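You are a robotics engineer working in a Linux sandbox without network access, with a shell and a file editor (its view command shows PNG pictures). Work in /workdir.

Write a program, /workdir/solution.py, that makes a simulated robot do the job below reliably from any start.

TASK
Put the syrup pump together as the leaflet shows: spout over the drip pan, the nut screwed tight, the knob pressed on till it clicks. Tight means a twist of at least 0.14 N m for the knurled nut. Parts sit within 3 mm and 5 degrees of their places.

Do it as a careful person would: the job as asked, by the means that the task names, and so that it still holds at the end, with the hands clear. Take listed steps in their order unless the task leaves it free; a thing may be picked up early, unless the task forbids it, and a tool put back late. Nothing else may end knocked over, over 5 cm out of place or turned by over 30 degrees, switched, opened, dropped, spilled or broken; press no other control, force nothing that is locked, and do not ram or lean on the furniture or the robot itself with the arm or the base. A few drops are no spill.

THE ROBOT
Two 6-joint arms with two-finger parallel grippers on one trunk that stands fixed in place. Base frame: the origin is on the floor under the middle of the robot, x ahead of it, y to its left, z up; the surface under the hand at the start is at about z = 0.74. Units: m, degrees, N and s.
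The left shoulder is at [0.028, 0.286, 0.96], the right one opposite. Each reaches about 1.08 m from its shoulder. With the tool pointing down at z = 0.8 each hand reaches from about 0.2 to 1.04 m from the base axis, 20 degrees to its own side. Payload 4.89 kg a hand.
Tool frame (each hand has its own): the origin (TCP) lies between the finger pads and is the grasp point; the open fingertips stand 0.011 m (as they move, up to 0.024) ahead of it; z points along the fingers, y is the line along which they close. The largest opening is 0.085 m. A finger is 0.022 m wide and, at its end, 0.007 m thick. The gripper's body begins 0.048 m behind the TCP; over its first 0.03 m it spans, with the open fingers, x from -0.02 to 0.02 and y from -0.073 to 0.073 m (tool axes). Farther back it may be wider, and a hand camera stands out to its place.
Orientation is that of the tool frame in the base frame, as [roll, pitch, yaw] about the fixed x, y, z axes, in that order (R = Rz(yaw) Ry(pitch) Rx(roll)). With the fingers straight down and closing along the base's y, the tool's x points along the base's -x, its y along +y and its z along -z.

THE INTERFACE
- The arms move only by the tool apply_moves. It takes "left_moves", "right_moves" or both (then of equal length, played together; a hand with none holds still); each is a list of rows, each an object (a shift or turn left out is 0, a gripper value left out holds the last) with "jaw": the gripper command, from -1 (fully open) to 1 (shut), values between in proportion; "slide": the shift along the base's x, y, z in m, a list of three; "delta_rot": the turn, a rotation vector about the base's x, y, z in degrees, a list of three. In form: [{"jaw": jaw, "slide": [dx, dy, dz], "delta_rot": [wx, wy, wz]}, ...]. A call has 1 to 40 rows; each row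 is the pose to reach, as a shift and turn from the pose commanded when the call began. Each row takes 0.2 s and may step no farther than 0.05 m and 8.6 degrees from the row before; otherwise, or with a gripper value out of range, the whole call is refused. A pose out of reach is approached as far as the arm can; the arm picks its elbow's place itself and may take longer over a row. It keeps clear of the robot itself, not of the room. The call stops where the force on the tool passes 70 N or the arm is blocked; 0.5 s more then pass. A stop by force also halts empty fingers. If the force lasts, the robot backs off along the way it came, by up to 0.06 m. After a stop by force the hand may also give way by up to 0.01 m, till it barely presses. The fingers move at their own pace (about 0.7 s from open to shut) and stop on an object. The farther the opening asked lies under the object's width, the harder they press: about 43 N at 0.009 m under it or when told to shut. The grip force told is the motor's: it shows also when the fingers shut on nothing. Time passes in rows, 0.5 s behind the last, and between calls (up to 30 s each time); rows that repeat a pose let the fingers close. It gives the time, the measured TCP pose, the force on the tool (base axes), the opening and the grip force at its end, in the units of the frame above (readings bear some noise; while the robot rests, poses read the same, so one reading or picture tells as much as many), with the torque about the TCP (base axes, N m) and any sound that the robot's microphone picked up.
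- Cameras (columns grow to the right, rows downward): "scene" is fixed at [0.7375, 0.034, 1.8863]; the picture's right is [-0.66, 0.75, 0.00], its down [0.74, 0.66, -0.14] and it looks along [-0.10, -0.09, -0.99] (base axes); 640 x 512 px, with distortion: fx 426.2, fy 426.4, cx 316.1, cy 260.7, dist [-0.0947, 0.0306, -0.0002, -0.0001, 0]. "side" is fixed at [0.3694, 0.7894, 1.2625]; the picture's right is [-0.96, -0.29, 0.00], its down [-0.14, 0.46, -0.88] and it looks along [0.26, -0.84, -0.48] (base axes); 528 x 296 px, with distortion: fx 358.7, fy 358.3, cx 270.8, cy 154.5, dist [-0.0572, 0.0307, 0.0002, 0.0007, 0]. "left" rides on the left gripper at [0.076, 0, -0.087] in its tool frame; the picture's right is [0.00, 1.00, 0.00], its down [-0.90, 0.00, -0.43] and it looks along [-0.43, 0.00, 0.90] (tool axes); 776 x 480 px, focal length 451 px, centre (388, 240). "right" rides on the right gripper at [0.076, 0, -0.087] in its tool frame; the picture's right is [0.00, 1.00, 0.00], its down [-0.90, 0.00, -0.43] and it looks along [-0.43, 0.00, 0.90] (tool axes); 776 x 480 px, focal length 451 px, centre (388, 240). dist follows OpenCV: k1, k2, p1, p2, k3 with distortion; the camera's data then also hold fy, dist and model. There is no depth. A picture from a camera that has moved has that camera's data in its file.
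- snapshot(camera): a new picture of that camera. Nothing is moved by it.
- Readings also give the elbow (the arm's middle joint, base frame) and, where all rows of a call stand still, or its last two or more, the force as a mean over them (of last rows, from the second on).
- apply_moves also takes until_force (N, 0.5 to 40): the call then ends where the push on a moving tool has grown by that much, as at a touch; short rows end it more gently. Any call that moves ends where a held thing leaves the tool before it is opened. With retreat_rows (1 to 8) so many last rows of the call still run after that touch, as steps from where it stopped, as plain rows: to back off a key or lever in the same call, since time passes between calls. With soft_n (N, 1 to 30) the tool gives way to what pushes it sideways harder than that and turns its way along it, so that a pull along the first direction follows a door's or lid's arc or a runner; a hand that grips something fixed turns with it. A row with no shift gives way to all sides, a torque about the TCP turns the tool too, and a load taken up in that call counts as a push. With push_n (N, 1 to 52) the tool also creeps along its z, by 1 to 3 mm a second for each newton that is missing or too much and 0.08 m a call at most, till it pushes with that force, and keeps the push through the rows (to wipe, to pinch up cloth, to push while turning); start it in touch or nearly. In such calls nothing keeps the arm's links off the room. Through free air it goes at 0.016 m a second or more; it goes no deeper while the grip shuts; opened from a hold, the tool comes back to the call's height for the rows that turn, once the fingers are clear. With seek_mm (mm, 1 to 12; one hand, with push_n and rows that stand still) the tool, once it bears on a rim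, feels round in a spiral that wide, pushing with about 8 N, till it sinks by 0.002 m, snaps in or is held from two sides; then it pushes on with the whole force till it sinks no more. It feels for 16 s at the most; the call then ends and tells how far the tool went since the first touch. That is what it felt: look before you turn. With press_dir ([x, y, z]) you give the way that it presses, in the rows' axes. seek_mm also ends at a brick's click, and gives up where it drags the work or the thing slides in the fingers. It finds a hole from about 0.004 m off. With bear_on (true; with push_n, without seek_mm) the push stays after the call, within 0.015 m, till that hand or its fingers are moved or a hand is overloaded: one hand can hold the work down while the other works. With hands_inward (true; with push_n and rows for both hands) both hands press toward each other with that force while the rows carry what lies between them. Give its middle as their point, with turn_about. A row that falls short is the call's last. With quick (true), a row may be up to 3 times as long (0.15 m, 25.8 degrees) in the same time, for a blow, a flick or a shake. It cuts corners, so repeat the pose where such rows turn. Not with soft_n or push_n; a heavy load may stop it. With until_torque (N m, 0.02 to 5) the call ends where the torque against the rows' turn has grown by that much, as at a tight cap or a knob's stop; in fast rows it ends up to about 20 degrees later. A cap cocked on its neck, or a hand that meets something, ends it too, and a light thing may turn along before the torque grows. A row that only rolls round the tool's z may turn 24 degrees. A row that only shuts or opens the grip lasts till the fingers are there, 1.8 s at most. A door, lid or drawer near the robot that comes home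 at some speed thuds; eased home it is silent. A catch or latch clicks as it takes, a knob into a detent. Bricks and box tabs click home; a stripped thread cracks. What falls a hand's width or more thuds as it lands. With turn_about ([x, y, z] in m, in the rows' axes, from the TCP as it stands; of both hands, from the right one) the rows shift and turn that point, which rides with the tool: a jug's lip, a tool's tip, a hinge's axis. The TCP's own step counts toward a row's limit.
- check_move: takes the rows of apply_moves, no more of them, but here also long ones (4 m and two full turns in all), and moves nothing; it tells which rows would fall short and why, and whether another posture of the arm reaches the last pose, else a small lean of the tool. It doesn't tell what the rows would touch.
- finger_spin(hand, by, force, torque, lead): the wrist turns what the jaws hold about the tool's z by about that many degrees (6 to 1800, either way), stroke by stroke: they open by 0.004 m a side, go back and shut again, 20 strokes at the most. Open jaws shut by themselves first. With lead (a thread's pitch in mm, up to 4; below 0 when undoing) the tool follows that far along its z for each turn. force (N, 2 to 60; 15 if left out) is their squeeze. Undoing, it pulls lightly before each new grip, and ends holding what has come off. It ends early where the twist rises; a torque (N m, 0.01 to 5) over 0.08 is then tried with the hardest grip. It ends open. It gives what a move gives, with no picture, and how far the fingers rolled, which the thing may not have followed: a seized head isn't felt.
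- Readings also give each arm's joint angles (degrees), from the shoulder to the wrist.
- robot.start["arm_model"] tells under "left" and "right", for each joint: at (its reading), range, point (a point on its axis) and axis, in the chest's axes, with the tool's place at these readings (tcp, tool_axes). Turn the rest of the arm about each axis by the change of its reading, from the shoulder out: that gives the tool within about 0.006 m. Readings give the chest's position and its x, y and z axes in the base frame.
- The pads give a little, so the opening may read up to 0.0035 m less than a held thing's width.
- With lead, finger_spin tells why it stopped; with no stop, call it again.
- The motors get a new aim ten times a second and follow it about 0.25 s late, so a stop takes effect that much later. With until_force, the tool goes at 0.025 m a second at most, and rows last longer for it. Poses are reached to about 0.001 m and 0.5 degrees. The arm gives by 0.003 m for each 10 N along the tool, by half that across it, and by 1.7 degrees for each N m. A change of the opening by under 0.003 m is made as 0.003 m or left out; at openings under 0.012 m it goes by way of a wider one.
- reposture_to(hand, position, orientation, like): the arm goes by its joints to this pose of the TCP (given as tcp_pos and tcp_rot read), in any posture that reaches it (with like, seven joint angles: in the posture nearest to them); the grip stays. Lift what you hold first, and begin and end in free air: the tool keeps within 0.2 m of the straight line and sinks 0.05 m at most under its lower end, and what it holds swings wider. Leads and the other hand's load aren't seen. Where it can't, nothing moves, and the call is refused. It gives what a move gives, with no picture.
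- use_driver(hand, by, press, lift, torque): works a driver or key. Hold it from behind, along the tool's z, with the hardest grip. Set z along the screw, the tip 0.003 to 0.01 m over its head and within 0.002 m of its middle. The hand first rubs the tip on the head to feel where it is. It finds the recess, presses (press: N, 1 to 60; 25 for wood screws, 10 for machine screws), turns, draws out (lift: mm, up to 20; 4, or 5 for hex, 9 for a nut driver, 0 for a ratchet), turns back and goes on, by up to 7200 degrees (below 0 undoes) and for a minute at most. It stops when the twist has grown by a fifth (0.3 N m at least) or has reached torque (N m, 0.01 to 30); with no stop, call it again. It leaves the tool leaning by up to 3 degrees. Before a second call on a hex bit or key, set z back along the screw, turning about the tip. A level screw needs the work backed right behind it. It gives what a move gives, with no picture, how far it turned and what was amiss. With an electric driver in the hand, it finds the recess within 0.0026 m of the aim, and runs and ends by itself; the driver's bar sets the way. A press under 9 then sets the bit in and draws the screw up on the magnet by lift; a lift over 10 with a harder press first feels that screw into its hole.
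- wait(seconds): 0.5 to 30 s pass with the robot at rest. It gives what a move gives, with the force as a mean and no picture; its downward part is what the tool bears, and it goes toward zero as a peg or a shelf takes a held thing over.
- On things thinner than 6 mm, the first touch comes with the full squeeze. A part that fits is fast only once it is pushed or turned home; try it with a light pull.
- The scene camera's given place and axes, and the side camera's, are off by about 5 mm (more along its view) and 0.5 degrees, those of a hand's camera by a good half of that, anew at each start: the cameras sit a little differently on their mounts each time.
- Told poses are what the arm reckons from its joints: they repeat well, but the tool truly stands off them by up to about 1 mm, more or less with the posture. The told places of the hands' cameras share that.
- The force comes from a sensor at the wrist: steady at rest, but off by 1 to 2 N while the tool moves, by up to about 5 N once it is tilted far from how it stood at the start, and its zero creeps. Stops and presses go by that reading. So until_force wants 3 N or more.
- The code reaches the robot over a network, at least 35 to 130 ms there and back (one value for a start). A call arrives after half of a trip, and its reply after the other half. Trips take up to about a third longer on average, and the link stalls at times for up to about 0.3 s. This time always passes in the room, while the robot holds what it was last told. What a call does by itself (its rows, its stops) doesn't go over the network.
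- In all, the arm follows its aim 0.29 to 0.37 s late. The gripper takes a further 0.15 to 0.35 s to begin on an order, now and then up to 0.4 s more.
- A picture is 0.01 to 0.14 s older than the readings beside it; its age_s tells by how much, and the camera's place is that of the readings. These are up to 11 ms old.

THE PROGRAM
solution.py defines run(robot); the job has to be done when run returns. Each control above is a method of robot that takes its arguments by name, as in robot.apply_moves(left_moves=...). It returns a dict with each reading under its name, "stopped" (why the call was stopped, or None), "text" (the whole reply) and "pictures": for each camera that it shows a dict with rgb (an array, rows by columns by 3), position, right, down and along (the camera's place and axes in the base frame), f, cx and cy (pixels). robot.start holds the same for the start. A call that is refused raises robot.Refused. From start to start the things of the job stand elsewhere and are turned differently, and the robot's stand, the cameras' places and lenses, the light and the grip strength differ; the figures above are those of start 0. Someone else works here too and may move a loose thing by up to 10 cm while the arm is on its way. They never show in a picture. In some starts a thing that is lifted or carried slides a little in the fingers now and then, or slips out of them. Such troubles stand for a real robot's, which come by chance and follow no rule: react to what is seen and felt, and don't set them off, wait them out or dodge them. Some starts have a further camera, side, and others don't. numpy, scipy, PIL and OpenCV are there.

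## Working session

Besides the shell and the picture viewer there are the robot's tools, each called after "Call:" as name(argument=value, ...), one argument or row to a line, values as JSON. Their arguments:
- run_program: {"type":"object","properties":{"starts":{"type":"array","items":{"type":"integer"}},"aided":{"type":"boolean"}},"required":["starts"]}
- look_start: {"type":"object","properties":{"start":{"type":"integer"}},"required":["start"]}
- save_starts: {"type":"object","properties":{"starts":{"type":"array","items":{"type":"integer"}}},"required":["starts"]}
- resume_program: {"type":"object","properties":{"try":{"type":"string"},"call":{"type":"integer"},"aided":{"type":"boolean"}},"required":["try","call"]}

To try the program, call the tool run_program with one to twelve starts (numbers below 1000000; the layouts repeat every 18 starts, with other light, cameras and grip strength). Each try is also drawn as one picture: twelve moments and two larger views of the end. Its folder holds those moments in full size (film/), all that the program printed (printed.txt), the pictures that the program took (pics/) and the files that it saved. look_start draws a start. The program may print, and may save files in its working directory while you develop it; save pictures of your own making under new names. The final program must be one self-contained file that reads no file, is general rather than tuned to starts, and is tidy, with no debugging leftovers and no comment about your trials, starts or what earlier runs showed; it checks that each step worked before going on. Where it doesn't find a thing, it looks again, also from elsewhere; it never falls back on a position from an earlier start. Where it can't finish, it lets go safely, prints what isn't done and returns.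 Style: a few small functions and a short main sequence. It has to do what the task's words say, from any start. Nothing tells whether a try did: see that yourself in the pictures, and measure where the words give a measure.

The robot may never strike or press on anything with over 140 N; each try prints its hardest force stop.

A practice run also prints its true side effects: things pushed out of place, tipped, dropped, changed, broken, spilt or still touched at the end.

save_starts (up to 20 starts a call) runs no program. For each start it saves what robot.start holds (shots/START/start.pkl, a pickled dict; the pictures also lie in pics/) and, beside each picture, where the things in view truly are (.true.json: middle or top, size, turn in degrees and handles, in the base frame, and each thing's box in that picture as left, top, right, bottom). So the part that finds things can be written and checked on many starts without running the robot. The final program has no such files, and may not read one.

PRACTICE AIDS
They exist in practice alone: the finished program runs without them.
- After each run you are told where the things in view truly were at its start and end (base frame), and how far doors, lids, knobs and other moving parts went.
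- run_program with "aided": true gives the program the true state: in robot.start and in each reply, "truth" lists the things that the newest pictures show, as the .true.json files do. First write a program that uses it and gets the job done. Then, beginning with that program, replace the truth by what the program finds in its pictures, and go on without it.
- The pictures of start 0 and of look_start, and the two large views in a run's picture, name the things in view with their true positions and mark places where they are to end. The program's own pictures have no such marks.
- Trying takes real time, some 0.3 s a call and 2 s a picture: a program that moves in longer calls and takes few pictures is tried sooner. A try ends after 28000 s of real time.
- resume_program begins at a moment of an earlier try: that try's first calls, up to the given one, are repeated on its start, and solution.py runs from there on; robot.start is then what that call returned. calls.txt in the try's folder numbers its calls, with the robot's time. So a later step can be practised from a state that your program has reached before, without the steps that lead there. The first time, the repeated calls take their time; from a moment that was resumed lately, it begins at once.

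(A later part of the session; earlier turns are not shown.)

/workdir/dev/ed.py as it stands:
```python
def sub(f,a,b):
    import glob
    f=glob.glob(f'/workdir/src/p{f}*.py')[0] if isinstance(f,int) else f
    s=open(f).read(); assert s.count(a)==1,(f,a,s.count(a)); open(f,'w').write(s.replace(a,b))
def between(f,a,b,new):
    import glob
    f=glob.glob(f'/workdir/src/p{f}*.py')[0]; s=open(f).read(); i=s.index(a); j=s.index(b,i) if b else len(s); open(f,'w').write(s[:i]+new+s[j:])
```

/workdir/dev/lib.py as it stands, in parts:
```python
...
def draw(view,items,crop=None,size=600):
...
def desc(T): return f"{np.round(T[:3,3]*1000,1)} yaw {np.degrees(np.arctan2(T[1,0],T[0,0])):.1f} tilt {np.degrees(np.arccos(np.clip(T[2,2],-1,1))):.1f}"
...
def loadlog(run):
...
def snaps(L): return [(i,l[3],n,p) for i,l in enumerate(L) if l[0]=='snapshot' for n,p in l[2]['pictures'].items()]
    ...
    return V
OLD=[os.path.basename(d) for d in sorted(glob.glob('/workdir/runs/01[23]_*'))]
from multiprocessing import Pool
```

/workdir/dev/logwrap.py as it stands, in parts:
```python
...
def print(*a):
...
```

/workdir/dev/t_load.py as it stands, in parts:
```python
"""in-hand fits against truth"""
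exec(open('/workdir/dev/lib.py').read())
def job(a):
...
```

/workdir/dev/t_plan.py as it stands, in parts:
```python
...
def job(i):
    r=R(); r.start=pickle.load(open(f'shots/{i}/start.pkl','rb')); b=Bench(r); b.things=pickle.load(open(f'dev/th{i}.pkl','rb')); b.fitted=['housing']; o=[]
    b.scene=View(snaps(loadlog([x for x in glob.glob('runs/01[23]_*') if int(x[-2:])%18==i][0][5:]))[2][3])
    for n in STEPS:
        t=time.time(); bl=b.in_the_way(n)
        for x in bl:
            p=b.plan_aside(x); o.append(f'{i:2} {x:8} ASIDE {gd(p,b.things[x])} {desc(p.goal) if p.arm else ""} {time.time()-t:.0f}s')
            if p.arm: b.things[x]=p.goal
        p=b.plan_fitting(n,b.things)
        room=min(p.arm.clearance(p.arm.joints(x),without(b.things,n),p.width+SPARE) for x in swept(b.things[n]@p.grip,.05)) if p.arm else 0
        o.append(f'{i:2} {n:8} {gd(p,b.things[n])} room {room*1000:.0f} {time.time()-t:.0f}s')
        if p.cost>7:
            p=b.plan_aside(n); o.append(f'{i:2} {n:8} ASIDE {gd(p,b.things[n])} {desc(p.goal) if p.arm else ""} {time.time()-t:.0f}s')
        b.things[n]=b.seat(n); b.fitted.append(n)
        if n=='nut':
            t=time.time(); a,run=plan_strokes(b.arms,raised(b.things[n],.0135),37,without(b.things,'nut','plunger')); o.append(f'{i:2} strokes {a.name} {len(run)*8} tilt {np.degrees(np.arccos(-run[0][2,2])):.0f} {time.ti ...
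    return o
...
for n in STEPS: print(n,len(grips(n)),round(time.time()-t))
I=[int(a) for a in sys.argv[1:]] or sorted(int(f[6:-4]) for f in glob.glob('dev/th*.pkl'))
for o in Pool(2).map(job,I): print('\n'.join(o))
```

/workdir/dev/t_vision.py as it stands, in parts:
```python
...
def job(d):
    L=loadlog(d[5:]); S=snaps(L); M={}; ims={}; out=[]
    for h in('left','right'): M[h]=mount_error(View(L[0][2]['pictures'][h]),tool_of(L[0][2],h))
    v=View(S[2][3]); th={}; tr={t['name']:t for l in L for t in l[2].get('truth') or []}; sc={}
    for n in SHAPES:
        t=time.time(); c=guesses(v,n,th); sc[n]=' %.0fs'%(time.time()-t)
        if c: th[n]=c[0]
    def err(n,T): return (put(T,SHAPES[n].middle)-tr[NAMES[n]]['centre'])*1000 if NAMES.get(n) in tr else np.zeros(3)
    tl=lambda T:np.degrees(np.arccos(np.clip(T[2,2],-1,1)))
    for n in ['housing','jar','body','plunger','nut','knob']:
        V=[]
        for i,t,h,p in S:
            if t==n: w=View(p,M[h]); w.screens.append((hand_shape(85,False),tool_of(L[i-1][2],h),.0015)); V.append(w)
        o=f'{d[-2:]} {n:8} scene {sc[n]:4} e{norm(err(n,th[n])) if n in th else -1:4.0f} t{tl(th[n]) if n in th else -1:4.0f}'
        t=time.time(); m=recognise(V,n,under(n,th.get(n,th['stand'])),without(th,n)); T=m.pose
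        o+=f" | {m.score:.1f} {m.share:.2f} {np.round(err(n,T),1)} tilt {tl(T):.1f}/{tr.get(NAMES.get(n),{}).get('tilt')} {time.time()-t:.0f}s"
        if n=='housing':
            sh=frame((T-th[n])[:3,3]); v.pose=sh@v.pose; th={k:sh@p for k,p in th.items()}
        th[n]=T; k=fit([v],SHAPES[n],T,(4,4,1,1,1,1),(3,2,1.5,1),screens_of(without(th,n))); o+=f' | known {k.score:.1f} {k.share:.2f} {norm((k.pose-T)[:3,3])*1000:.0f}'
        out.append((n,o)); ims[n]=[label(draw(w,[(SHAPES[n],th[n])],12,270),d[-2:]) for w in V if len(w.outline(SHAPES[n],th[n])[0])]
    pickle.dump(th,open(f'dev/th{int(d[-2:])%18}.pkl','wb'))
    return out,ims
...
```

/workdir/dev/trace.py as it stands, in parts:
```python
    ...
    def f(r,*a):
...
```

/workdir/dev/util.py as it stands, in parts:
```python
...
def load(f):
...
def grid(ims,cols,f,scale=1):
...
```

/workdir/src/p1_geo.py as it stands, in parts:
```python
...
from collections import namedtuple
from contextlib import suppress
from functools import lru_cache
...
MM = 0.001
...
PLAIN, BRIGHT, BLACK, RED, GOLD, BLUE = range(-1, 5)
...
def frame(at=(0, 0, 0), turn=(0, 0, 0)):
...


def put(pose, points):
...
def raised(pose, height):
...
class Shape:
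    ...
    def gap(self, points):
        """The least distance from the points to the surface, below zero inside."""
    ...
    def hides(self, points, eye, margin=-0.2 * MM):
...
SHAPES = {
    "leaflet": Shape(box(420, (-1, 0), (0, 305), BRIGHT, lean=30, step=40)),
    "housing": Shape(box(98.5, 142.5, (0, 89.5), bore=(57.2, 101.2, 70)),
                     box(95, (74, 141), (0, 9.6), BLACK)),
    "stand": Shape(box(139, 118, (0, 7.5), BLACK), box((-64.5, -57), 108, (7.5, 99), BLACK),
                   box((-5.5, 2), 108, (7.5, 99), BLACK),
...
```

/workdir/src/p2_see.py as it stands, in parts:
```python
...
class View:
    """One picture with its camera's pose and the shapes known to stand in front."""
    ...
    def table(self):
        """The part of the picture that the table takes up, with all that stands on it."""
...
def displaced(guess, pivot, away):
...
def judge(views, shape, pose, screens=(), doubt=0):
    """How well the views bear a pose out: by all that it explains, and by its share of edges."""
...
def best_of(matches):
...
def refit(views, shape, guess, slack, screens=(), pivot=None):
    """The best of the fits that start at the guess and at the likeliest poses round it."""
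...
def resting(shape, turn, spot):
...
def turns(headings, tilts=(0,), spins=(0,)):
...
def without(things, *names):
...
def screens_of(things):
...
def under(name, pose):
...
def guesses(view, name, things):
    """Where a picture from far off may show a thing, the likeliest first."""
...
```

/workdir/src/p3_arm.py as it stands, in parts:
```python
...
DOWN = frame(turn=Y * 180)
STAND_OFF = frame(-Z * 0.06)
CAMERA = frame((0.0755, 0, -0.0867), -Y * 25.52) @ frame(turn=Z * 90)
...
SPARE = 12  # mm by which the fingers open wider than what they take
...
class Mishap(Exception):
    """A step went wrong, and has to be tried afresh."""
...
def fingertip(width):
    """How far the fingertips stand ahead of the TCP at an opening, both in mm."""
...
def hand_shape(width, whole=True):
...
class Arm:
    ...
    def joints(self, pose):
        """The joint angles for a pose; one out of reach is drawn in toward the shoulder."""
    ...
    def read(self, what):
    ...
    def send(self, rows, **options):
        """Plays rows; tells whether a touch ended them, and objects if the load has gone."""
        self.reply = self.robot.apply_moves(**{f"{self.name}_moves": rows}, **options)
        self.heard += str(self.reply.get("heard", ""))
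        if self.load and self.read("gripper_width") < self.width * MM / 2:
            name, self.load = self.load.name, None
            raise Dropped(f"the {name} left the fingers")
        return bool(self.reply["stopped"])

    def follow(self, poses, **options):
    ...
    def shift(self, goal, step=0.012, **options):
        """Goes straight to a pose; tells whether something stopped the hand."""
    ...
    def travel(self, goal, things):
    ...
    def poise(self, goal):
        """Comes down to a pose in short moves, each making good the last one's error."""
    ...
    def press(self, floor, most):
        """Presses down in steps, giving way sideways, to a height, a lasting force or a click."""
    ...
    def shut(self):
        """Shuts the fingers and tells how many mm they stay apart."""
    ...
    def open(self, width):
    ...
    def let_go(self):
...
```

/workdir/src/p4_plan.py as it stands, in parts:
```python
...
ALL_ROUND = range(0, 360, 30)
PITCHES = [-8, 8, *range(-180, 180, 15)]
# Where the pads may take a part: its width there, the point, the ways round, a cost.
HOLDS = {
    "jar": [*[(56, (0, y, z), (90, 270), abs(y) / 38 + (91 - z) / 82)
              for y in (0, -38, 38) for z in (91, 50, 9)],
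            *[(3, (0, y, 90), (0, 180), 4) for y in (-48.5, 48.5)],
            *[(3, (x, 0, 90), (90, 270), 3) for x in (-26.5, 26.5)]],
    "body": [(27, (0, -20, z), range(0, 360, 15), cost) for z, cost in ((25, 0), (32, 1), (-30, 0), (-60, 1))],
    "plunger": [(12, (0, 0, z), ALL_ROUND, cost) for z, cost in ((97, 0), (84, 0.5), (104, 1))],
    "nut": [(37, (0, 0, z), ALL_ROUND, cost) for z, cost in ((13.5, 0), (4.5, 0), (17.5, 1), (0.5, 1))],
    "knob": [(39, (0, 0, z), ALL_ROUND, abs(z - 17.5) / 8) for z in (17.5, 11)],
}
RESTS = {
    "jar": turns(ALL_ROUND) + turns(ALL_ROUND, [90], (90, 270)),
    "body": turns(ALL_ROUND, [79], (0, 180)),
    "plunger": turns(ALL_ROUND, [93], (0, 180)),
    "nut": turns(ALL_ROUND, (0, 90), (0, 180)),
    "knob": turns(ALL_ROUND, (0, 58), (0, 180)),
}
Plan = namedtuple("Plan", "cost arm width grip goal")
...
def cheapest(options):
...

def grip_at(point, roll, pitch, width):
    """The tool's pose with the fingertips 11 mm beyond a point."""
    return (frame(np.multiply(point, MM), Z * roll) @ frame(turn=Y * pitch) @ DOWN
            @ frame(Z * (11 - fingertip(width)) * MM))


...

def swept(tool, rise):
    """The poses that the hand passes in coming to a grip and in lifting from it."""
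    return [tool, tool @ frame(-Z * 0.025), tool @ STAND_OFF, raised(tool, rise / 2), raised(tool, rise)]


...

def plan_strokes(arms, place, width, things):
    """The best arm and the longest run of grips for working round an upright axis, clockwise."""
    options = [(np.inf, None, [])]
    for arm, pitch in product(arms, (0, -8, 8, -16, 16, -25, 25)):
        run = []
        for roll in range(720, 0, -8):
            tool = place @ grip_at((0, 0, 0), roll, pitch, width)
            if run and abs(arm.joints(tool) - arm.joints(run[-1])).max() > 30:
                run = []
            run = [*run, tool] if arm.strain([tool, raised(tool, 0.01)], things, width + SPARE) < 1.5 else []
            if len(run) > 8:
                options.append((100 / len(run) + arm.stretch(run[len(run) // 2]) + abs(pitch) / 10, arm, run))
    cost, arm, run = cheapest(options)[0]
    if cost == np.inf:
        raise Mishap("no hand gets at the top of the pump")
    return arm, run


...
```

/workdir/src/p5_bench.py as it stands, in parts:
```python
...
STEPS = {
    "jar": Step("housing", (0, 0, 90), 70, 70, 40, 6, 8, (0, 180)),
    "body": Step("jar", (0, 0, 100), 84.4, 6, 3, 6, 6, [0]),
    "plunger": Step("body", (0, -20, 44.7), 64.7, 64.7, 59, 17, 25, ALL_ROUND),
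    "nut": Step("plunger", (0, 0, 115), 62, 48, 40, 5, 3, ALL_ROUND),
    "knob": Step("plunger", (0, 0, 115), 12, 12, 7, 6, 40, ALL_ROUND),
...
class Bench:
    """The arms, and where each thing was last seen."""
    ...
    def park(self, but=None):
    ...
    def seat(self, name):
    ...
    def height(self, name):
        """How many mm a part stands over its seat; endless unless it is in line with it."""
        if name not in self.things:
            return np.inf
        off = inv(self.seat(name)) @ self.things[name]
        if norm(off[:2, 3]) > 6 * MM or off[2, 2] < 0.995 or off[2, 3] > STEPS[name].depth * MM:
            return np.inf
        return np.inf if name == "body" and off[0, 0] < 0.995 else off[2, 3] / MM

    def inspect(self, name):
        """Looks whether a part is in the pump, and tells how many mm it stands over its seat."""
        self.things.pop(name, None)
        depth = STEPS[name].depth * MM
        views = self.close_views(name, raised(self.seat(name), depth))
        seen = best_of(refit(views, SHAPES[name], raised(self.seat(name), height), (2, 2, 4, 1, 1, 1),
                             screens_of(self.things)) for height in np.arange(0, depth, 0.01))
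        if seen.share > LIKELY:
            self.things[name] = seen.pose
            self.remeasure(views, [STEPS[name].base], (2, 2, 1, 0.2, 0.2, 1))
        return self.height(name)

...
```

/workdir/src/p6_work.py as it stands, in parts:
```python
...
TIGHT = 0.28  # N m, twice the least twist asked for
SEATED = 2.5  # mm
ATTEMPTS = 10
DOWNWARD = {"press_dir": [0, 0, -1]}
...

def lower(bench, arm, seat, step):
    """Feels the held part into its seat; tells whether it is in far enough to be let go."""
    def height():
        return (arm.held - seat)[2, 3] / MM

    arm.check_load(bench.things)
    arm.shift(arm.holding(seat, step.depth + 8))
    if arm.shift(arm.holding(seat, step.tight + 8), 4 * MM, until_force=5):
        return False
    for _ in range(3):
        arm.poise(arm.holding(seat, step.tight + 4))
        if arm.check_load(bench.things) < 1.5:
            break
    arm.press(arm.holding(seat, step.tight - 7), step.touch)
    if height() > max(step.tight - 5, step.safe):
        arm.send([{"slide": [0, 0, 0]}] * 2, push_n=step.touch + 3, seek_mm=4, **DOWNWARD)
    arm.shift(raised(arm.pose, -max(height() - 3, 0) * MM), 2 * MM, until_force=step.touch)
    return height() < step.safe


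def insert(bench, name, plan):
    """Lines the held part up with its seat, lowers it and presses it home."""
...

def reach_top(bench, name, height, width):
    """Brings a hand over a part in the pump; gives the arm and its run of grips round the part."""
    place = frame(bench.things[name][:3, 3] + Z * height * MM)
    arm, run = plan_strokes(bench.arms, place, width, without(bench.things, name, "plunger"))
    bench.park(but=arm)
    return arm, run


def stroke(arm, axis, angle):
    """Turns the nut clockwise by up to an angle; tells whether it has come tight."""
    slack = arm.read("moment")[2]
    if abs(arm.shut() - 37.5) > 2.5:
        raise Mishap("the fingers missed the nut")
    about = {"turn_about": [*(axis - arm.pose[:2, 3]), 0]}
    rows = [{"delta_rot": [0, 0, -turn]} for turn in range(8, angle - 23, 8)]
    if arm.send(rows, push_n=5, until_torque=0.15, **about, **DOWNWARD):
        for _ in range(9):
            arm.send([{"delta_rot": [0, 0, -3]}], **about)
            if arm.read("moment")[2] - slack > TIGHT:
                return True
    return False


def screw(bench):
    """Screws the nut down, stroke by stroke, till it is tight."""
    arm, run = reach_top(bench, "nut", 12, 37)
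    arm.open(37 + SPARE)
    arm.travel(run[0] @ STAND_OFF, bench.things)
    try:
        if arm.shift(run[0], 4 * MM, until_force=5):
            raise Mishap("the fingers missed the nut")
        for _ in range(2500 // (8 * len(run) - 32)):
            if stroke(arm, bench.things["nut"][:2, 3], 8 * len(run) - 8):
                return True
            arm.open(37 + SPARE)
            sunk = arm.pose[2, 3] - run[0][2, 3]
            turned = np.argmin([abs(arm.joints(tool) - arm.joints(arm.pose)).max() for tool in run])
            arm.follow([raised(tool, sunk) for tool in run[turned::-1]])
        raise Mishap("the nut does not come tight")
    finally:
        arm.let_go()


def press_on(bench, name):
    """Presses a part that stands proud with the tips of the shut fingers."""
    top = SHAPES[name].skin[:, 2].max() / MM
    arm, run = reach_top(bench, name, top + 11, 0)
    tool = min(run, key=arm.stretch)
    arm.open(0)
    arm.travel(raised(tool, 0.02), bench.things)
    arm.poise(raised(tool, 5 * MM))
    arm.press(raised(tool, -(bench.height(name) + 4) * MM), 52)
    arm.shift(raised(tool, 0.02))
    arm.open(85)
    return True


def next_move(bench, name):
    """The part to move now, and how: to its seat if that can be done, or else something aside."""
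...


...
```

```bash
cd /workdir && cp -r src /tmp/src_ctx5 && python3 - <<'E'
import sys; sys.path.insert(0,'dev')
from ed import *
sub(1,"from contextlib import suppress","from contextlib import contextmanager, suppress")
sub(3,'''            name, self.load = self.load.name, None
            raise Dropped''','''            name = self.load.name
            self.open(self.width + SPARE)
            raise Dropped''')
sub(4,'''    "nut": [(37, (0, 0, z), ALL_ROUND, cost) for z, cost in ((13.5, 0), (4.5, 0), (17.5, 1), (0.5, 1))],
    "knob": [(39, (0, 0, z), ALL_ROUND, abs(z - 17.5) / 8) for z in (17.5, 11)],
''','''    "nut": [(37, (0, 0, z), ALL_ROUND, 0) for z in (13.5, 4.5)],
    "knob": [(39, (0, 0, 17.5), ALL_ROUND, 0)],
''')
sub(4,'''    "plunger": turns(ALL_ROUND, [93], (0, 180)),
    "nut": turns(ALL_ROUND, (0, 90), (0, 180)),
    "knob": turns(ALL_ROUND, (0, 58), (0, 180)),
''','''    "plunger": turns(ALL_ROUND, [90], (0, 180)),
    "nut": turns(ALL_ROUND, (0, 90, 180), (0, 180)),
    "knob": turns(ALL_ROUND, (0, 58, 80, 180), (0, 180)),
''')
sub(4,'''"jar": turns(ALL_ROUND) + turns(ALL_ROUND, [90], (90, 270)),''','''"jar": turns(ALL_ROUND, (0, 90, 180), (0, 90, 180, 270)),''')
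between(4,'def grip_at(','def swept(','''def grip_at(point, roll, pitch, width, bite=11):
    """The tool's pose with the fingertips so many mm beyond a point."""
    return (frame(np.multiply(point, MM), Z * roll) @ frame(turn=Y * pitch) @ DOWN
            @ frame(Z * (bite - fingertip(width)) * MM))


@lru_cache(None)
def grips(name):
    """The grips in which only the pads touch the part: cost, width and the tool's pose on it."""
    found = []
    for width, point, rolls, cost in HOLDS[name]:
        skin = hand_shape(width + SPARE).skin
        swept = np.vstack([skin, skin[skin[:, 2] > -0.04] - Z * 0.03])
        for roll, pitch, bite in product(rolls, PITCHES, (11, 6, 1)):
            grip = grip_at(point, roll, pitch, width, bite)
            if SHAPES[name].gap(put(grip, swept)) > 4 * MM:
                hidden = hand_shape(width, False).hides(put(inv(grip), SHAPES[name].skin), CAMERA[:3, 3])
                found.append((cost + min(abs(pitch) / 30, 2) + (11 - bite) / 3 + 4 * hidden.mean(), width, grip))
    return cheapest(found)


''')
sub(4,'''def plan_strokes(arms, place, width, things):''','''def plan_strokes(arms, place, things):''')
sub(4,'''grip_at((0, 0, 0), roll, pitch, width)
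            if run''','''grip_at((0, 0, 0), roll, pitch, ROOMY - SPARE)
            if run''')
sub(4,'''things, width + SPARE) < 1.5 else []''','''things, ROOMY) < 1.5 else []''')
sub(4,'''# Where the pads may take''','''ROOMY = 50  # mm, the opening with which the fingers go round a part in the pump
# Where the pads may take''')
sub(5,'''off[2, 2] < 0.995 or off[2, 3]''','''off[2, 2] < 0.98 or off[2, 3]''')
sub(5,'''        seen = best_of(refit(views, SHAPES[name], raised(self.seat(name), height), (2, 2, 4, 1, 1, 1),
                             screens_of(self.things)) for height in np.arange(0, depth, 0.01))
''','''        poses = [raised(self.seat(name), height) for height in np.arange(0, depth, 0.01)]
        seen = best_of(refit(views, SHAPES[name], pose, (2, 2, 4, 2.5, 2.5, 1), screens_of(self.things), pose)
                       for pose in poses)
''')
sub(6,"SEATED = 2.5","SEATED = 3.5")
sub(6,'''def lower(bench, arm, seat, step):''','''def straighten(arm, seat):
    """Swings a long part upright, about its foot in the hole."""
    foot = raised(seat, (arm.held - seat)[2, 3])
    lean = np.degrees(np.cross((arm.held - foot)[:3, 3], Z) / (arm.pose - foot)[2, 3])
    tool = displaced(arm.pose, frame(foot[:3, 3]), np.r_[0, 0, 0, lean])
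    arm.shift(tool)
    arm.load = arm.load._replace(pose=inv(tool) @ foot)


def lower(bench, arm, seat, step):''')
sub(6,'''seek_mm=4, **DOWNWARD)
''','''seek_mm=4, **DOWNWARD)
        if arm.load.name == "plunger" and height() < step.safe:
            straighten(arm, seat)
''')
between(6,'def reach_top(','def stroke(','''@contextmanager
def hand_round(bench, name, height):
    """Keeps open fingers round a part in the pump; gives the arm and its run of grips there."""
    place = frame(bench.things[name][:3, 3] + Z * height * MM)
    arm, run = plan_strokes(bench.arms, place, without(bench.things, name, "plunger"))
    bench.park(but=arm)
    arm.open(ROOMY)
    arm.travel(run[0] @ STAND_OFF, bench.things)
    try:
        if arm.shift(run[0], 4 * MM, until_force=5):
            raise Mishap(f"the fingers missed the {name}")
        yield arm, run
    finally:
        arm.let_go()


''')
between(6,'def screw(','def next_move(','''def screw(bench):
    """Screws the nut down, stroke by stroke; tells whether it has come tight."""
    with hand_round(bench, "nut", 12) as (arm, run):
        for _ in range(2500 // (8 * len(run) - 32)):
            if stroke(arm, bench.things["nut"][:2, 3], 8 * len(run) - 8):
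                return True
            arm.open(ROOMY)
            sunk = arm.pose[2, 3] - run[0][2, 3]
            turned = np.argmin([abs(arm.joints(tool) - arm.joints(arm.pose)).max() for tool in run])
            arm.follow([raised(tool, sunk) for tool in run[turned::-1]])
    return False


def push_home(bench, name):
    """Centres a part that stands proud by gripping it from two sides in turn, and presses it down."""
    with hand_round(bench, name, HOLDS[name][0][1][2]) as (arm, run):
        arm.shut()
        arm.open(ROOMY)
        arm.follow(run[:12])
        arm.poise(run[:12][-1])
        arm.shut()
        arm.press(raised(arm.pose, -(bench.height(name) + 4) * MM), STEPS[name].force + 10)
    return True


''')
sub(6,"press_on(bench, name)","push_home(bench, name)")
E
cat > dev/t_drop.py <<'E'
"""random dropped poses: can the planner recover?"""
exec(open('/workdir/dev/lib.py').read())
class R: pass
FALLS={'jar':[(0,0),(90,0),(90,90),(180,0)],'body':[(79,0),(79,180)],'plunger':[(90,0)],'nut':[(0,0),(180,0),(90,0)],'knob':[(0,0),(58,0),(180,0)]}
tl=lambda T:np.degrees(np.arccos(np.clip(T[2,2],-1,1)))
def job(a):
    n,k=a; rng=np.random.default_rng(k); i=I[k%len(I)]
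    r=R(); r.start=pickle.load(open(f'shots/{i}/start.pkl','rb')); b=Bench(r); b.things=pickle.load(open(f'dev/th{i}.pkl','rb')); b.fitted=['housing']
    b.scene=View(snaps(loadlog([x for x in glob.glob('runs/01[23]_*') if int(x[-2:])%18==i][0][5:]))[2][3]); b.locate=lambda n:None
    for m in STEPS:
        if m==n: break
        b.things[m]=b.seat(m); b.fitted.append(m)
    p0,p1=under(n,b.things[n]),under(n,b.seat(n)); tilt,spin=FALLS[n][k%len(FALLS[n])]
    while 1:
        spot=p0+(p1-p0)*rng.uniform(0,1)+np.r_[rng.normal(size=2)*.06,0]
        T=resting(SHAPES[n],turns([rng.uniform(0,360)],[tilt],[spin])[0],spot)
        if gap(put(T,SHAPES[n].skin),without(b.things,n))<0: T=raised(T,.0098)
        if min(gap(put(raised(T,h),SHAPES[n].skin),without(b.things,n)) for h in np.arange(0,.3,.01))>0: break
    b.things[n]=T; o=f'{n} k{k} L{i} tilt {tilt}/{spin} at {(spot[:2]*1000).round()} gap {gap(put(T,SHAPES[n].skin),without(b.things,n))*1000:.0f}:'; t=time.time(); ok=False
    for _ in range(5):
        try: m,p,s=next_move(b,n)
        except Mishap: o+=' NONE'; break
        o+=f" [{m if m!=n else ''} {p.cost:.0f} {p.arm.name[0]} w{p.width} lean {180-tl(b.things[m]@p.grip):.0f}/{180-tl(p.goal@p.grip):.0f} -> {'SEAT' if s else round(tl(p.goal))}]"
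        if s: ok=True; break
        T=p.goal; t2=round(tl(T))
        if m in('nut','knob','plunger'):
            if m=='knob' and 58<t2<90: t2=58
            T=resting(SHAPES[m],turns([np.degrees(np.arctan2(T[1,2],T[0,2]))*(t2%180>0)],[t2])[0],under(m,T))
        b.things[m]=T
    print(('ok  ' if ok else 'FAIL'),o,f'{time.time()-t:.0f}s',flush=True); return ok
I=[int(f[6:-4]) for f in sorted(glob.glob('dev/th*.pkl'))][:13]
for n in sys.argv[1].split(','):
    t=time.time(); print(n,len(grips(n)),'grips',round(time.time()-t),'s',flush=True)
    K=range(int(sys.argv[2])) if len(sys.argv)==3 else map(int,sys.argv[3:])
    r=Pool(2).map(job,[(n,k) for k in K],1); print(n,sum(r),'/',len(r),flush=True)
E
sleep 200; cat /tmp/t_vision.txt
```

```text
(no output)
```

```bash
cd /workdir && for i in $(seq 56); do pgrep -f t_vision.py >/dev/null || break; sleep 10; done; cat /tmp/t_vision.txt
```

```text
19 housing  scene  1s  e   0 t   0 | 16.6 0.75 [0. 0. 0.] tilt 0.0/None 8s | known 8.1 0.64 1
30 housing  scene  1s  e   0 t   0 | 13.7 0.72 [0. 0. 0.] tilt 0.0/None 8s | known 8.6 0.72 1
18 housing  scene  1s  e   0 t   0 | 13.7 0.70 [0. 0. 0.] tilt 0.0/None 7s | known 9.0 0.74 0
20 housing  scene  1s  e   0 t   0 | 11.0 0.62 [0. 0. 0.] tilt 0.0/None 8s | known 9.8 0.75 0
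21 housing  scene  1s  e   0 t   0 | 13.2 0.71 [0. 0. 0.] tilt 0.0/None 8s | known 10.6 0.82 1
22 housing  scene  1s  e   0 t   0 | 12.0 0.64 [0. 0. 0.] tilt 0.0/None 8s | known 10.6 0.77 1
23 housing  scene  1s  e   0 t   0 | 12.3 0.70 [0. 0. 0.] tilt 0.0/None 8s | known 11.3 0.78 0
24 housing  scene  1s  e   0 t   0 | 13.1 0.71 [0. 0. 0.] tilt 0.0/None 8s | known 8.1 0.75 2
26 housing  scene  1s  e   0 t   0 | 12.3 0.68 [0. 0. 0.] tilt 0.0/None 8s | known 9.7 0.74 1
27 housing  scene  1s  e   0 t   0 | 16.4 0.75 [0. 0. 0.] tilt 0.0/None 8s | known 11.3 0.83 0
28 housing  scene  1s  e   0 t   0 | 11.0 0.64 [0. 0. 0.] tilt 0.0/None 7s | known 9.6 0.72 1
32 housing  scene  1s  e   0 t   0 | 12.9 0.70 [0. 0. 0.] tilt 0.0/None 8s | known 8.5 0.76 0
33 housing  scene  1s  e   0 t   0 | 10.8 0.62 [0. 0. 0.] tilt 0.0/None 7s | known 9.1 0.71 1
35 housing  scene  1s  e   0 t   0 | 13.9 0.70 [0. 0. 0.] tilt 0.0/None 7s | known 9.9 0.77 1
19 jar      scene  3s  e   8 t   0 | 10.8 0.76 [-0.4 -0.9 -0.3] tilt 0.2/0 6s | known 3.6 0.54 0
30 jar      scene  2s  e   1 t   0 | 12.1 0.67 [-1.1 -0.5  0.1] tilt 0.2/0 6s | known 8.9 0.80 2
18 jar      scene  4s  e   4 t   0 | 12.4 0.74 [-1.5  1.  -0.5] tilt 0.0/0 6s | known 9.1 0.83 3
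20 jar      scene  2s  e   4 t   0 | 13.9 0.83 [-0.2 -0.   0.5] tilt 0.1/0 6s | known 9.1 0.81 4
21 jar      scene  2s  e   4 t   0 | 12.6 0.73 [0.9 0.8 0.7] tilt 0.2/0 6s | known 8.8 0.80 5
22 jar      scene  2s  e   1 t   0 | 11.5 0.70 [-1.3 -0.5  0.6] tilt 0.2/0 6s | known 8.0 0.80 2
23 jar      scene  2s  e   5 t   0 | 12.3 0.73 [0.4 1.2 0.6] tilt 0.1/0 6s | known 8.9 0.81 2
24 jar      scene  2s  e   2 t   0 | 13.7 0.80 [-0.1 -0.6  0. ] tilt 0.1/0 6s | known 9.1 0.77 2
26 jar      scene  2s  e   3 t   0 | 14.5 0.83 [ 1.4 -0.7  0.7] tilt 0.1/0 6s | known 9.0 0.79 4
27 jar      scene  2s  e   1 t   0 | 12.5 0.81 [ 0.3 -0.9  0.6] tilt 0.1/0 6s | known 9.1 0.81 1
28 jar      scene  2s  e   4 t   0 | 12.9 0.72 [-0.9 -1.2  0.1] tilt 0.2/0 6s | known 9.1 0.80 3
32 jar      scene  2s  e   2 t   0 | 13.6 0.81 [ 0.8 -1.  -0.2] tilt 0.1/0 6s | known 8.3 0.80 2
33 jar      scene  2s  e   2 t   0 | 13.1 0.84 [ 0.  -0.   0.3] tilt 0.1/0 5s | known 9.5 0.84 2
35 jar      scene  2s  e   5 t   0 | 12.5 0.82 [-1.1 -1.1  0.3] tilt 0.2/0 6s | known 9.1 0.77 5
19 body     scene  4s  e  11 t  79 | 10.8 0.69 [-2.5 -2.3  1.8] tilt 77.0/77 7s | known 4.2 0.51 0
30 body     scene  3s  e   3 t  80 | 8.2 0.69 [-1.3  0.1 -0.5] tilt 79.3/79 8s | known 7.5 0.83 2
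18 body     scene  4s  e   8 t  81 | 12.6 0.73 [-1.3  2.4  1.5] tilt 79.4/79 8s | known 6.3 0.62 4
20 body     scene  3s  e   5 t  80 | 11.1 0.72 [-0.8 -1.5 -1.1] tilt 78.9/79 7s | known 7.7 0.80 2
21 body     scene  4s  e   5 t  80 | 15.6 0.84 [-1.  -0.8  1.1] tilt 78.9/79 7s | known 9.4 0.82 4
22 body     scene  3s  e   4 t  83 | 12.0 0.71 [-1.5 -1.7  0.2] tilt 79.1/79 7s | known 8.7 0.79 2
23 body     scene  4s  e   8 t  78 | 13.8 0.78 [-2.2 -2.6  0.9] tilt 77.7/77 8s | known 9.3 0.83 0
24 body     scene  3s  e   4 t  79 | 13.7 0.78 [-1.8 -0.4 -0.1] tilt 78.6/79 8s | known 9.1 0.79 2
26 body     scene  4s  e   1 t  80 | 11.5 0.70 [-0.3  0.6  1. ] tilt 78.7/79 7s | known 9.0 0.79 1
27 body     scene  4s  e   3 t  77 | 12.0 0.75 [-2.  -0.3  0.1] tilt 79.5/79 8s | known 6.5 0.74 2
28 body     scene  4s  e   4 t  74 | 13.2 0.74 [-0.  -3.2  1.5] tilt 71.0/71 7s | known 9.0 0.80 0
32 body     scene  4s  e   2 t  76 | 13.1 0.77 [1.6 0.1 1.3] tilt 69.8/70 8s | known 8.8 0.80 2
33 body     scene  4s  e  17 t   4 | 8.5 0.68 [ 0.3 -2.1 -0.2] tilt 8.1/8 7s | known 5.8 0.71 1
35 body     scene  3s  e  47 t  80 | 8.6 0.72 [-0.4  0.1  2.4] tilt 70.4/70 37s | known 6.9 0.77 2
19 plunger  scene  2s  e  12 t   4 | 8.2 0.66 [-1.1 -2.6  1.4] tilt 8.9/9 5s | known 1.7 0.46 1
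30 plunger  scene  2s  e   9 t   4 | 10.8 0.76 [ 0.4  0.4 -0.9] tilt 1.0/0 5s | known 2.3 0.49 2
18 plunger  scene  2s  e 872 t  92 | -0.9 0.00 [-431.2  755.3   -7.5] tilt 0.0/0 45s | known 0.8 0.29 0
20 plunger  scene  2s  e   9 t   2 | 7.5 0.62 [-1.8 -1.1  1.1] tilt 0.6/0 5s | known 2.6 0.55 1
21 plunger  scene  1s  e  11 t   5 | 9.9 0.76 [-1.3 -0.8 -0.5] tilt 0.6/0 5s | known 2.2 0.49 1
22 plunger  scene  2s  e  10 t   4 | 9.6 0.76 [ 0.5 -0.6  0.5] tilt 0.2/0 5s | known 2.5 0.58 2
23 plunger  scene  2s  e  10 t   5 | 8.6 0.69 [-0.4 -1.7 -0.9] tilt 9.7/9 5s | known 2.8 0.59 1
24 plunger  scene  2s  e  10 t   2 | 8.0 0.66 [-0.2 -1.  -0. ] tilt 0.3/0 5s | known 2.7 0.54 2
26 plunger  scene  2s  e   9 t   2 | 8.3 0.66 [-0.2 -0.5  1.4] tilt 0.4/0 5s | known 3.8 0.64 0
27 plunger  scene  2s  e   8 t   1 | 10.1 0.78 [-0.8 -0.6 -0.1] tilt 0.2/0 5s | known 2.2 0.51 0
28 plunger  scene  1s  e   9 t   1 | 10.0 0.75 [-0.8 -0.9 -0.1] tilt 0.6/0 5s | known 3.4 0.59 2
32 plunger  scene  2s  e   8 t   2 | 8.0 0.67 [-0.2 -1.1  0.3] tilt 0.4/0 5s | known 3.3 0.63 1
33 plunger  scene  1s  e   9 t   2 | 8.2 0.67 [-0.3 -0.8 -1. ] tilt 0.3/0 5s | known 3.3 0.62 1
35 plunger  scene  2s  e   7 t   2 | 10.4 0.79 [-0.8  0.8  0.9] tilt 0.2/0 5s | known 2.7 0.52 1
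19 nut      scene  1s  e  10 t   0 | 8.0 0.71 [-0.7 -0.3  0.1] tilt 0.0/0 4s | known 2.5 0.47 2
30 nut      scene  1s  e   1 t   0 | 7.1 0.69 [-0.5 -0.5 -0.3] tilt 0.0/0 4s | known 4.4 0.75 1
18 nut      scene  1s  e   5 t   0 | 6.9 0.67 [-1.4  1.7 -0.1] tilt 0.0/0 5s | known 3.8 0.71 3
20 nut      scene  1s  e   5 t   0 | 7.5 0.71 [0.7 1.3 0.9] tilt 0.0/0 4s | known 2.6 0.54 2
21 nut      scene  1s  e   4 t   0 | 9.2 0.79 [1.1 0.4 0.3] tilt 0.0/0 4s | known 2.4 0.51 3
22 nut      scene  0s  e   2 t   0 | 7.6 0.71 [-0.8 -1.3  0.1] tilt 0.0/0 4s | known 3.8 0.67 1
23 nut      scene  1s  e   2 t   0 | 7.6 0.72 [0.7 2.6 0.5] tilt 0.0/0 4s | known 3.6 0.69 2
24 nut      scene  1s  e   2 t   0 | 7.7 0.72 [-0.2  0.7  0.9] tilt 0.0/0 4s | known 3.7 0.67 1
26 nut      scene  1s  e   4 t   0 | 8.0 0.74 [ 0.6 -0.7  1. ] tilt 0.0/0 4s | known 3.5 0.67 3
27 nut      scene  1s  e   2 t   0 | 8.0 0.72 [-0.3 -0.7  0.4] tilt 0.0/0 4s | known 3.4 0.70 1
28 nut      scene  1s  e   6 t   0 | 6.7 0.65 [ 0.4 -0.1  1.1] tilt 0.0/0 4s | known 2.6 0.48 2
32 nut      scene  1s  e   1 t   0 | 8.4 0.78 [ 1.2 -0.3  0.8] tilt 0.0/0 4s | known 3.8 0.68 1
33 nut      scene  1s  e   3 t   0 | 7.9 0.74 [-0.7  1.   0.1] tilt 0.0/0 4s | known 3.9 0.72 2
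35 nut      scene  1s  e   2 t   0 | 7.9 0.73 [-0.4 -0.7  0.8] tilt 0.0/0 4s | known 3.4 0.65 2
19 knob     scene  2s  e  14 t   0 | 7.5 0.69 [-1.6 -0.7 -0.3] tilt 0.0/0 4s | known 0.8 0.27 2
30 knob     scene  0s  e   5 t   0 | 7.8 0.73 [-0.6 -0.2 -0.8] tilt 0.0/0 4s | known 3.6 0.66 5
18 knob     scene  2s  e   8 t   0 | 8.1 0.73 [-0.2  0.4 -0.2] tilt 0.0/0 4s | known 2.0 0.43 2
20 knob     scene  1s  e   3 t   0 | 7.8 0.70 [-2.3  0.8 -0.9] tilt 0.0/0 4s | known 3.9 0.67 0
21 knob     scene  1s  e   3 t   0 | 8.4 0.76 [-1.1  0.5 -1.3] tilt 0.0/0 4s | known 3.9 0.66 2
22 knob     scene  1s  e   3 t   0 | 8.5 0.75 [ 0.9 -0.4 -1. ] tilt 0.0/0 4s | known 3.7 0.69 3
23 knob     scene  1s  e   4 t   0 | 8.3 0.75 [-2.  -0.8 -0.7] tilt 0.0/0 4s | known 3.9 0.69 1
24 knob     scene  1s  e   6 t  58 | 8.1 0.72 [-0.6 -0.7 -0.7] tilt 0.0/0 4s | known 3.4 0.58 3
26 knob     scene  1s  e   2 t  58 | 7.9 0.69 [-0.5 -1.3 -0.8] tilt 0.0/0 4s | known 3.2 0.64 0
27 knob     scene  1s  e   5 t  58 | 8.0 0.73 [-1.1 -0.4 -1.2] tilt 0.0/0 4s | known 3.5 0.64 1
28 knob     scene  1s  e   2 t   0 | 8.0 0.72 [-1.7 -1.2 -1.3] tilt 0.0/0 4s | known 4.5 0.71 3
32 knob     scene  1s  e   4 t  58 | 7.9 0.71 [-1.  -0.5 -0.6] tilt 0.0/0 4s | known 3.9 0.67 0
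33 knob     scene  1s  e   2 t   0 | 7.1 0.65 [-0.9 -0.9 -1.2] tilt 0.0/0 4s | known 3.9 0.65 1
35 knob     scene  1s  e   6 t   0 | 8.7 0.77 [-0.5  1.3 -0.3] tilt 0.0/0 4s | known 3.8 0.65 4
```

```bash
cd /workdir && export OMP_NUM_THREADS=1 OPENBLAS_NUM_THREADS=1 && python3 - <<'E'
exec(open('/workdir/dev/lib.py').read())
L=loadlog('013_start18'); S=snaps(L); v=View(S[2][3]); th={}
for n in SHAPES:
    c=guesses(v,n,th)
    if n=='plunger':
        for p in c: m=judge([v],SHAPES[n],p,screens_of(th)); print(desc(p),m[:3])
        P=c
    th[n]=c[0]
grid([draw(v,[(SHAPES['plunger'],p) for p in P],None,900),cv2.resize(np.uint8(np.dstack([v.table()*80,v.table()*80,v.colours[BLUE]*255])),(900,720))],2,'pics/a.png')
E
```

```text
[210.3 450.3 752.2] yaw -99.5 tilt 91.7 (np.float64(3.313144090203663), np.float64(0.5102205141511147), np.float64(0.8746233157655026))
[ 650.9 -253.1  739.8] yaw -170.0 tilt 2.5 (np.float64(2.9940554409510036), np.float64(0.6331982807630894), np.float64(0.5412555514346986))
[ 656.9 -133.1  750.7] yaw 20.2 tilt 91.0 (np.float64(3.149777394948477), np.float64(0.6661541847314187), np.float64(0.0))
[ 796.7 -389.4  751.2] yaw -19.9 tilt 91.1 (np.float64(1.784084850303639), np.float64(0.6015653804061618), np.float64(0.0))
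```

View /workdir/pics/a.png

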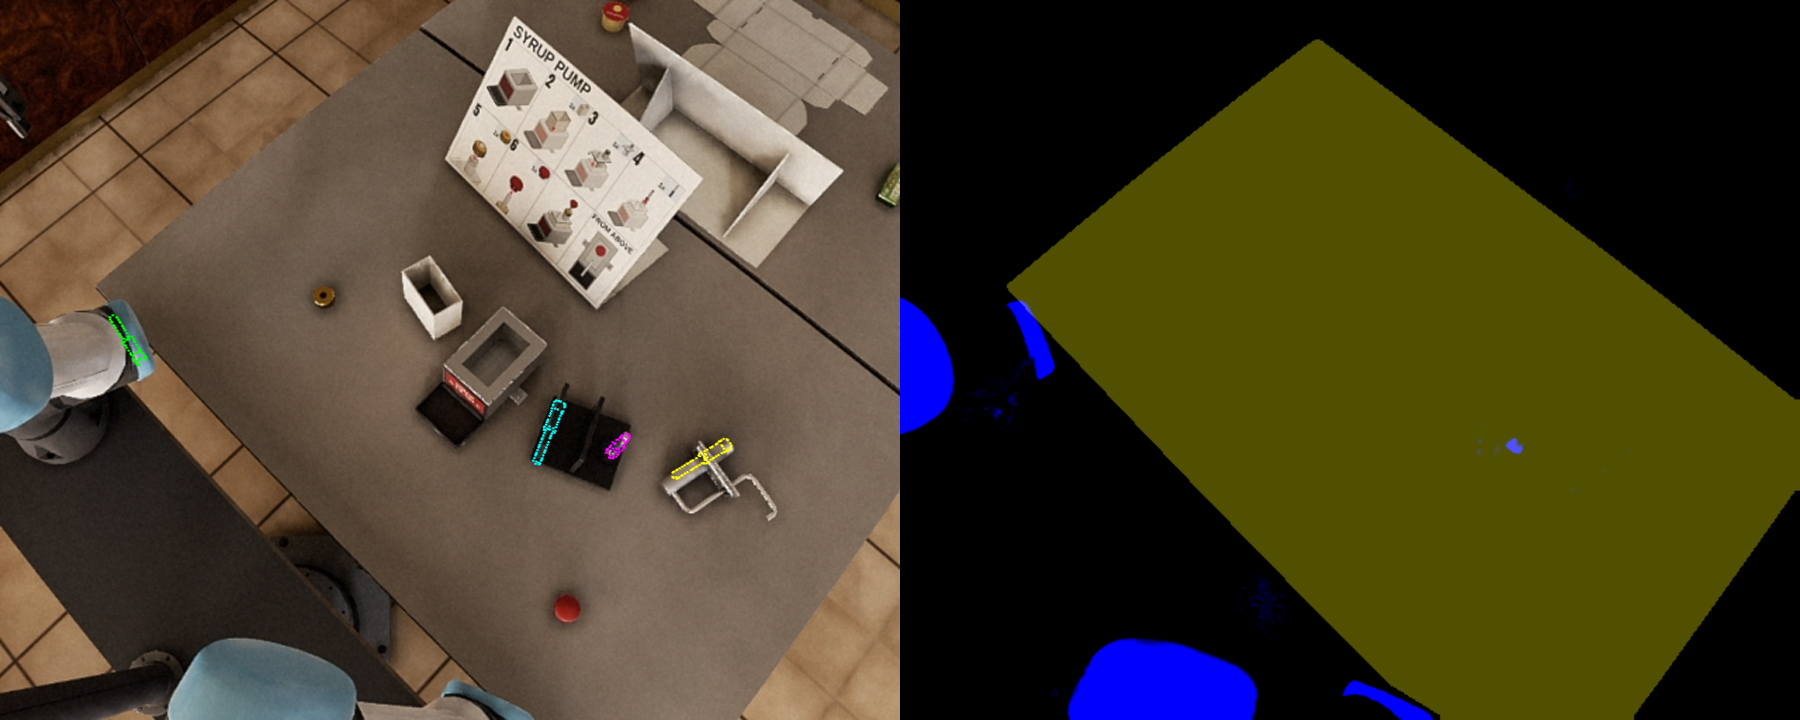

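```bash
cd /workdir && export OMP_NUM_THREADS=1 OPENBLAS_NUM_THREADS=1 && python3 - <<'E'
exec(open('/workdir/dev/lib.py').read())
for i in range(18):
    s=pickle.load(open(f'shots/{i}/start.pkl','rb')); print(i,np.round(s['pictures']['scene']['position'],2),end='; ')
ims=[]
for r in sorted(glob.glob('runs/024_*')):
    L=loadlog(r[5:]); p=[s for s in snaps(L) if s[2]=='scene'][0][3]; ims.append(p['rgb']); print(np.round(p['position'],2))
grid(ims,3,'pics/a.png')
th=pickle.load(open('dev/th0.pkl','rb')); th['plunger']=th['stand']@frame((.0477,0,.008)); pickle.dump(th,open('dev/th0.pkl','wb'))
for f in sorted(glob.glob('dev/th*.pkl')):
    th=pickle.load(open(f,'rb')); print(f,((inv(th['stand'])@th['plunger'])[:3,3]*1000).round())
E
(nohup python3 dev/t_drop.py plunger,knob,nut,body,jar 24 > /tmp/t_drop.txt 2>&1 &)
```

```text
0 [0.74 0.03 1.89]; 1 [0.24 0.07 2.12]; 2 [ 0.24 -0.27  2.21]; 3 [ 0.46 -0.2   2.1 ]; 4 [0.55 0.35 1.82]; 5 [ 0.57 -0.01  1.89]; 6 [ 0.46 -0.16  1.83]; 7 [0.32 0.13 1.77]; 8 [ 0.33 -0.06  1.69]; 9 [ 0.43 -0.06  1.72]; 10 [ 0.37 -0.08  1.84]; 11 [ 0.52 -0.13  1.89]; 12 [0.64 0.03 1.78]; 13 [0.46 0.02 1.81]; 14 [ 0.58 -0.15  1.8 ]; 15 [0.68 0.01 1.88]; 16 [ 0.47 -0.11  1.79]; 17 [0.36 0.1  1.75]; [ 0.48 -0.15  1.81]
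[ 0.44 -0.03  1.86]
[ 0.78 -0.08  1.83]
[0.21 0.16 2.19]
[ 0.61 -0.3   1.74]
[ 0.32 -0.14  1.83]
dev/th0.pkl [48.  0.  8.]
dev/th1.pkl [49. 10. 11.]
dev/th10.pkl [49. -3.  8.]
dev/th12.pkl [50. -4.  8.]
dev/th14.pkl [49.  0.  8.]
dev/th15.pkl [47. -0.  8.]
dev/th17.pkl [48.  1.  8.]
dev/th2.pkl [49. -1. 10.]
dev/th3.pkl [47. -3.  7.]
dev/th4.pkl [46.  2.  9.]
dev/th5.pkl [49. -0. 10.]
dev/th6.pkl [49.  2.  9.]
dev/th8.pkl [48. -0. 10.]
dev/th9.pkl [46. -1.  8.]
```

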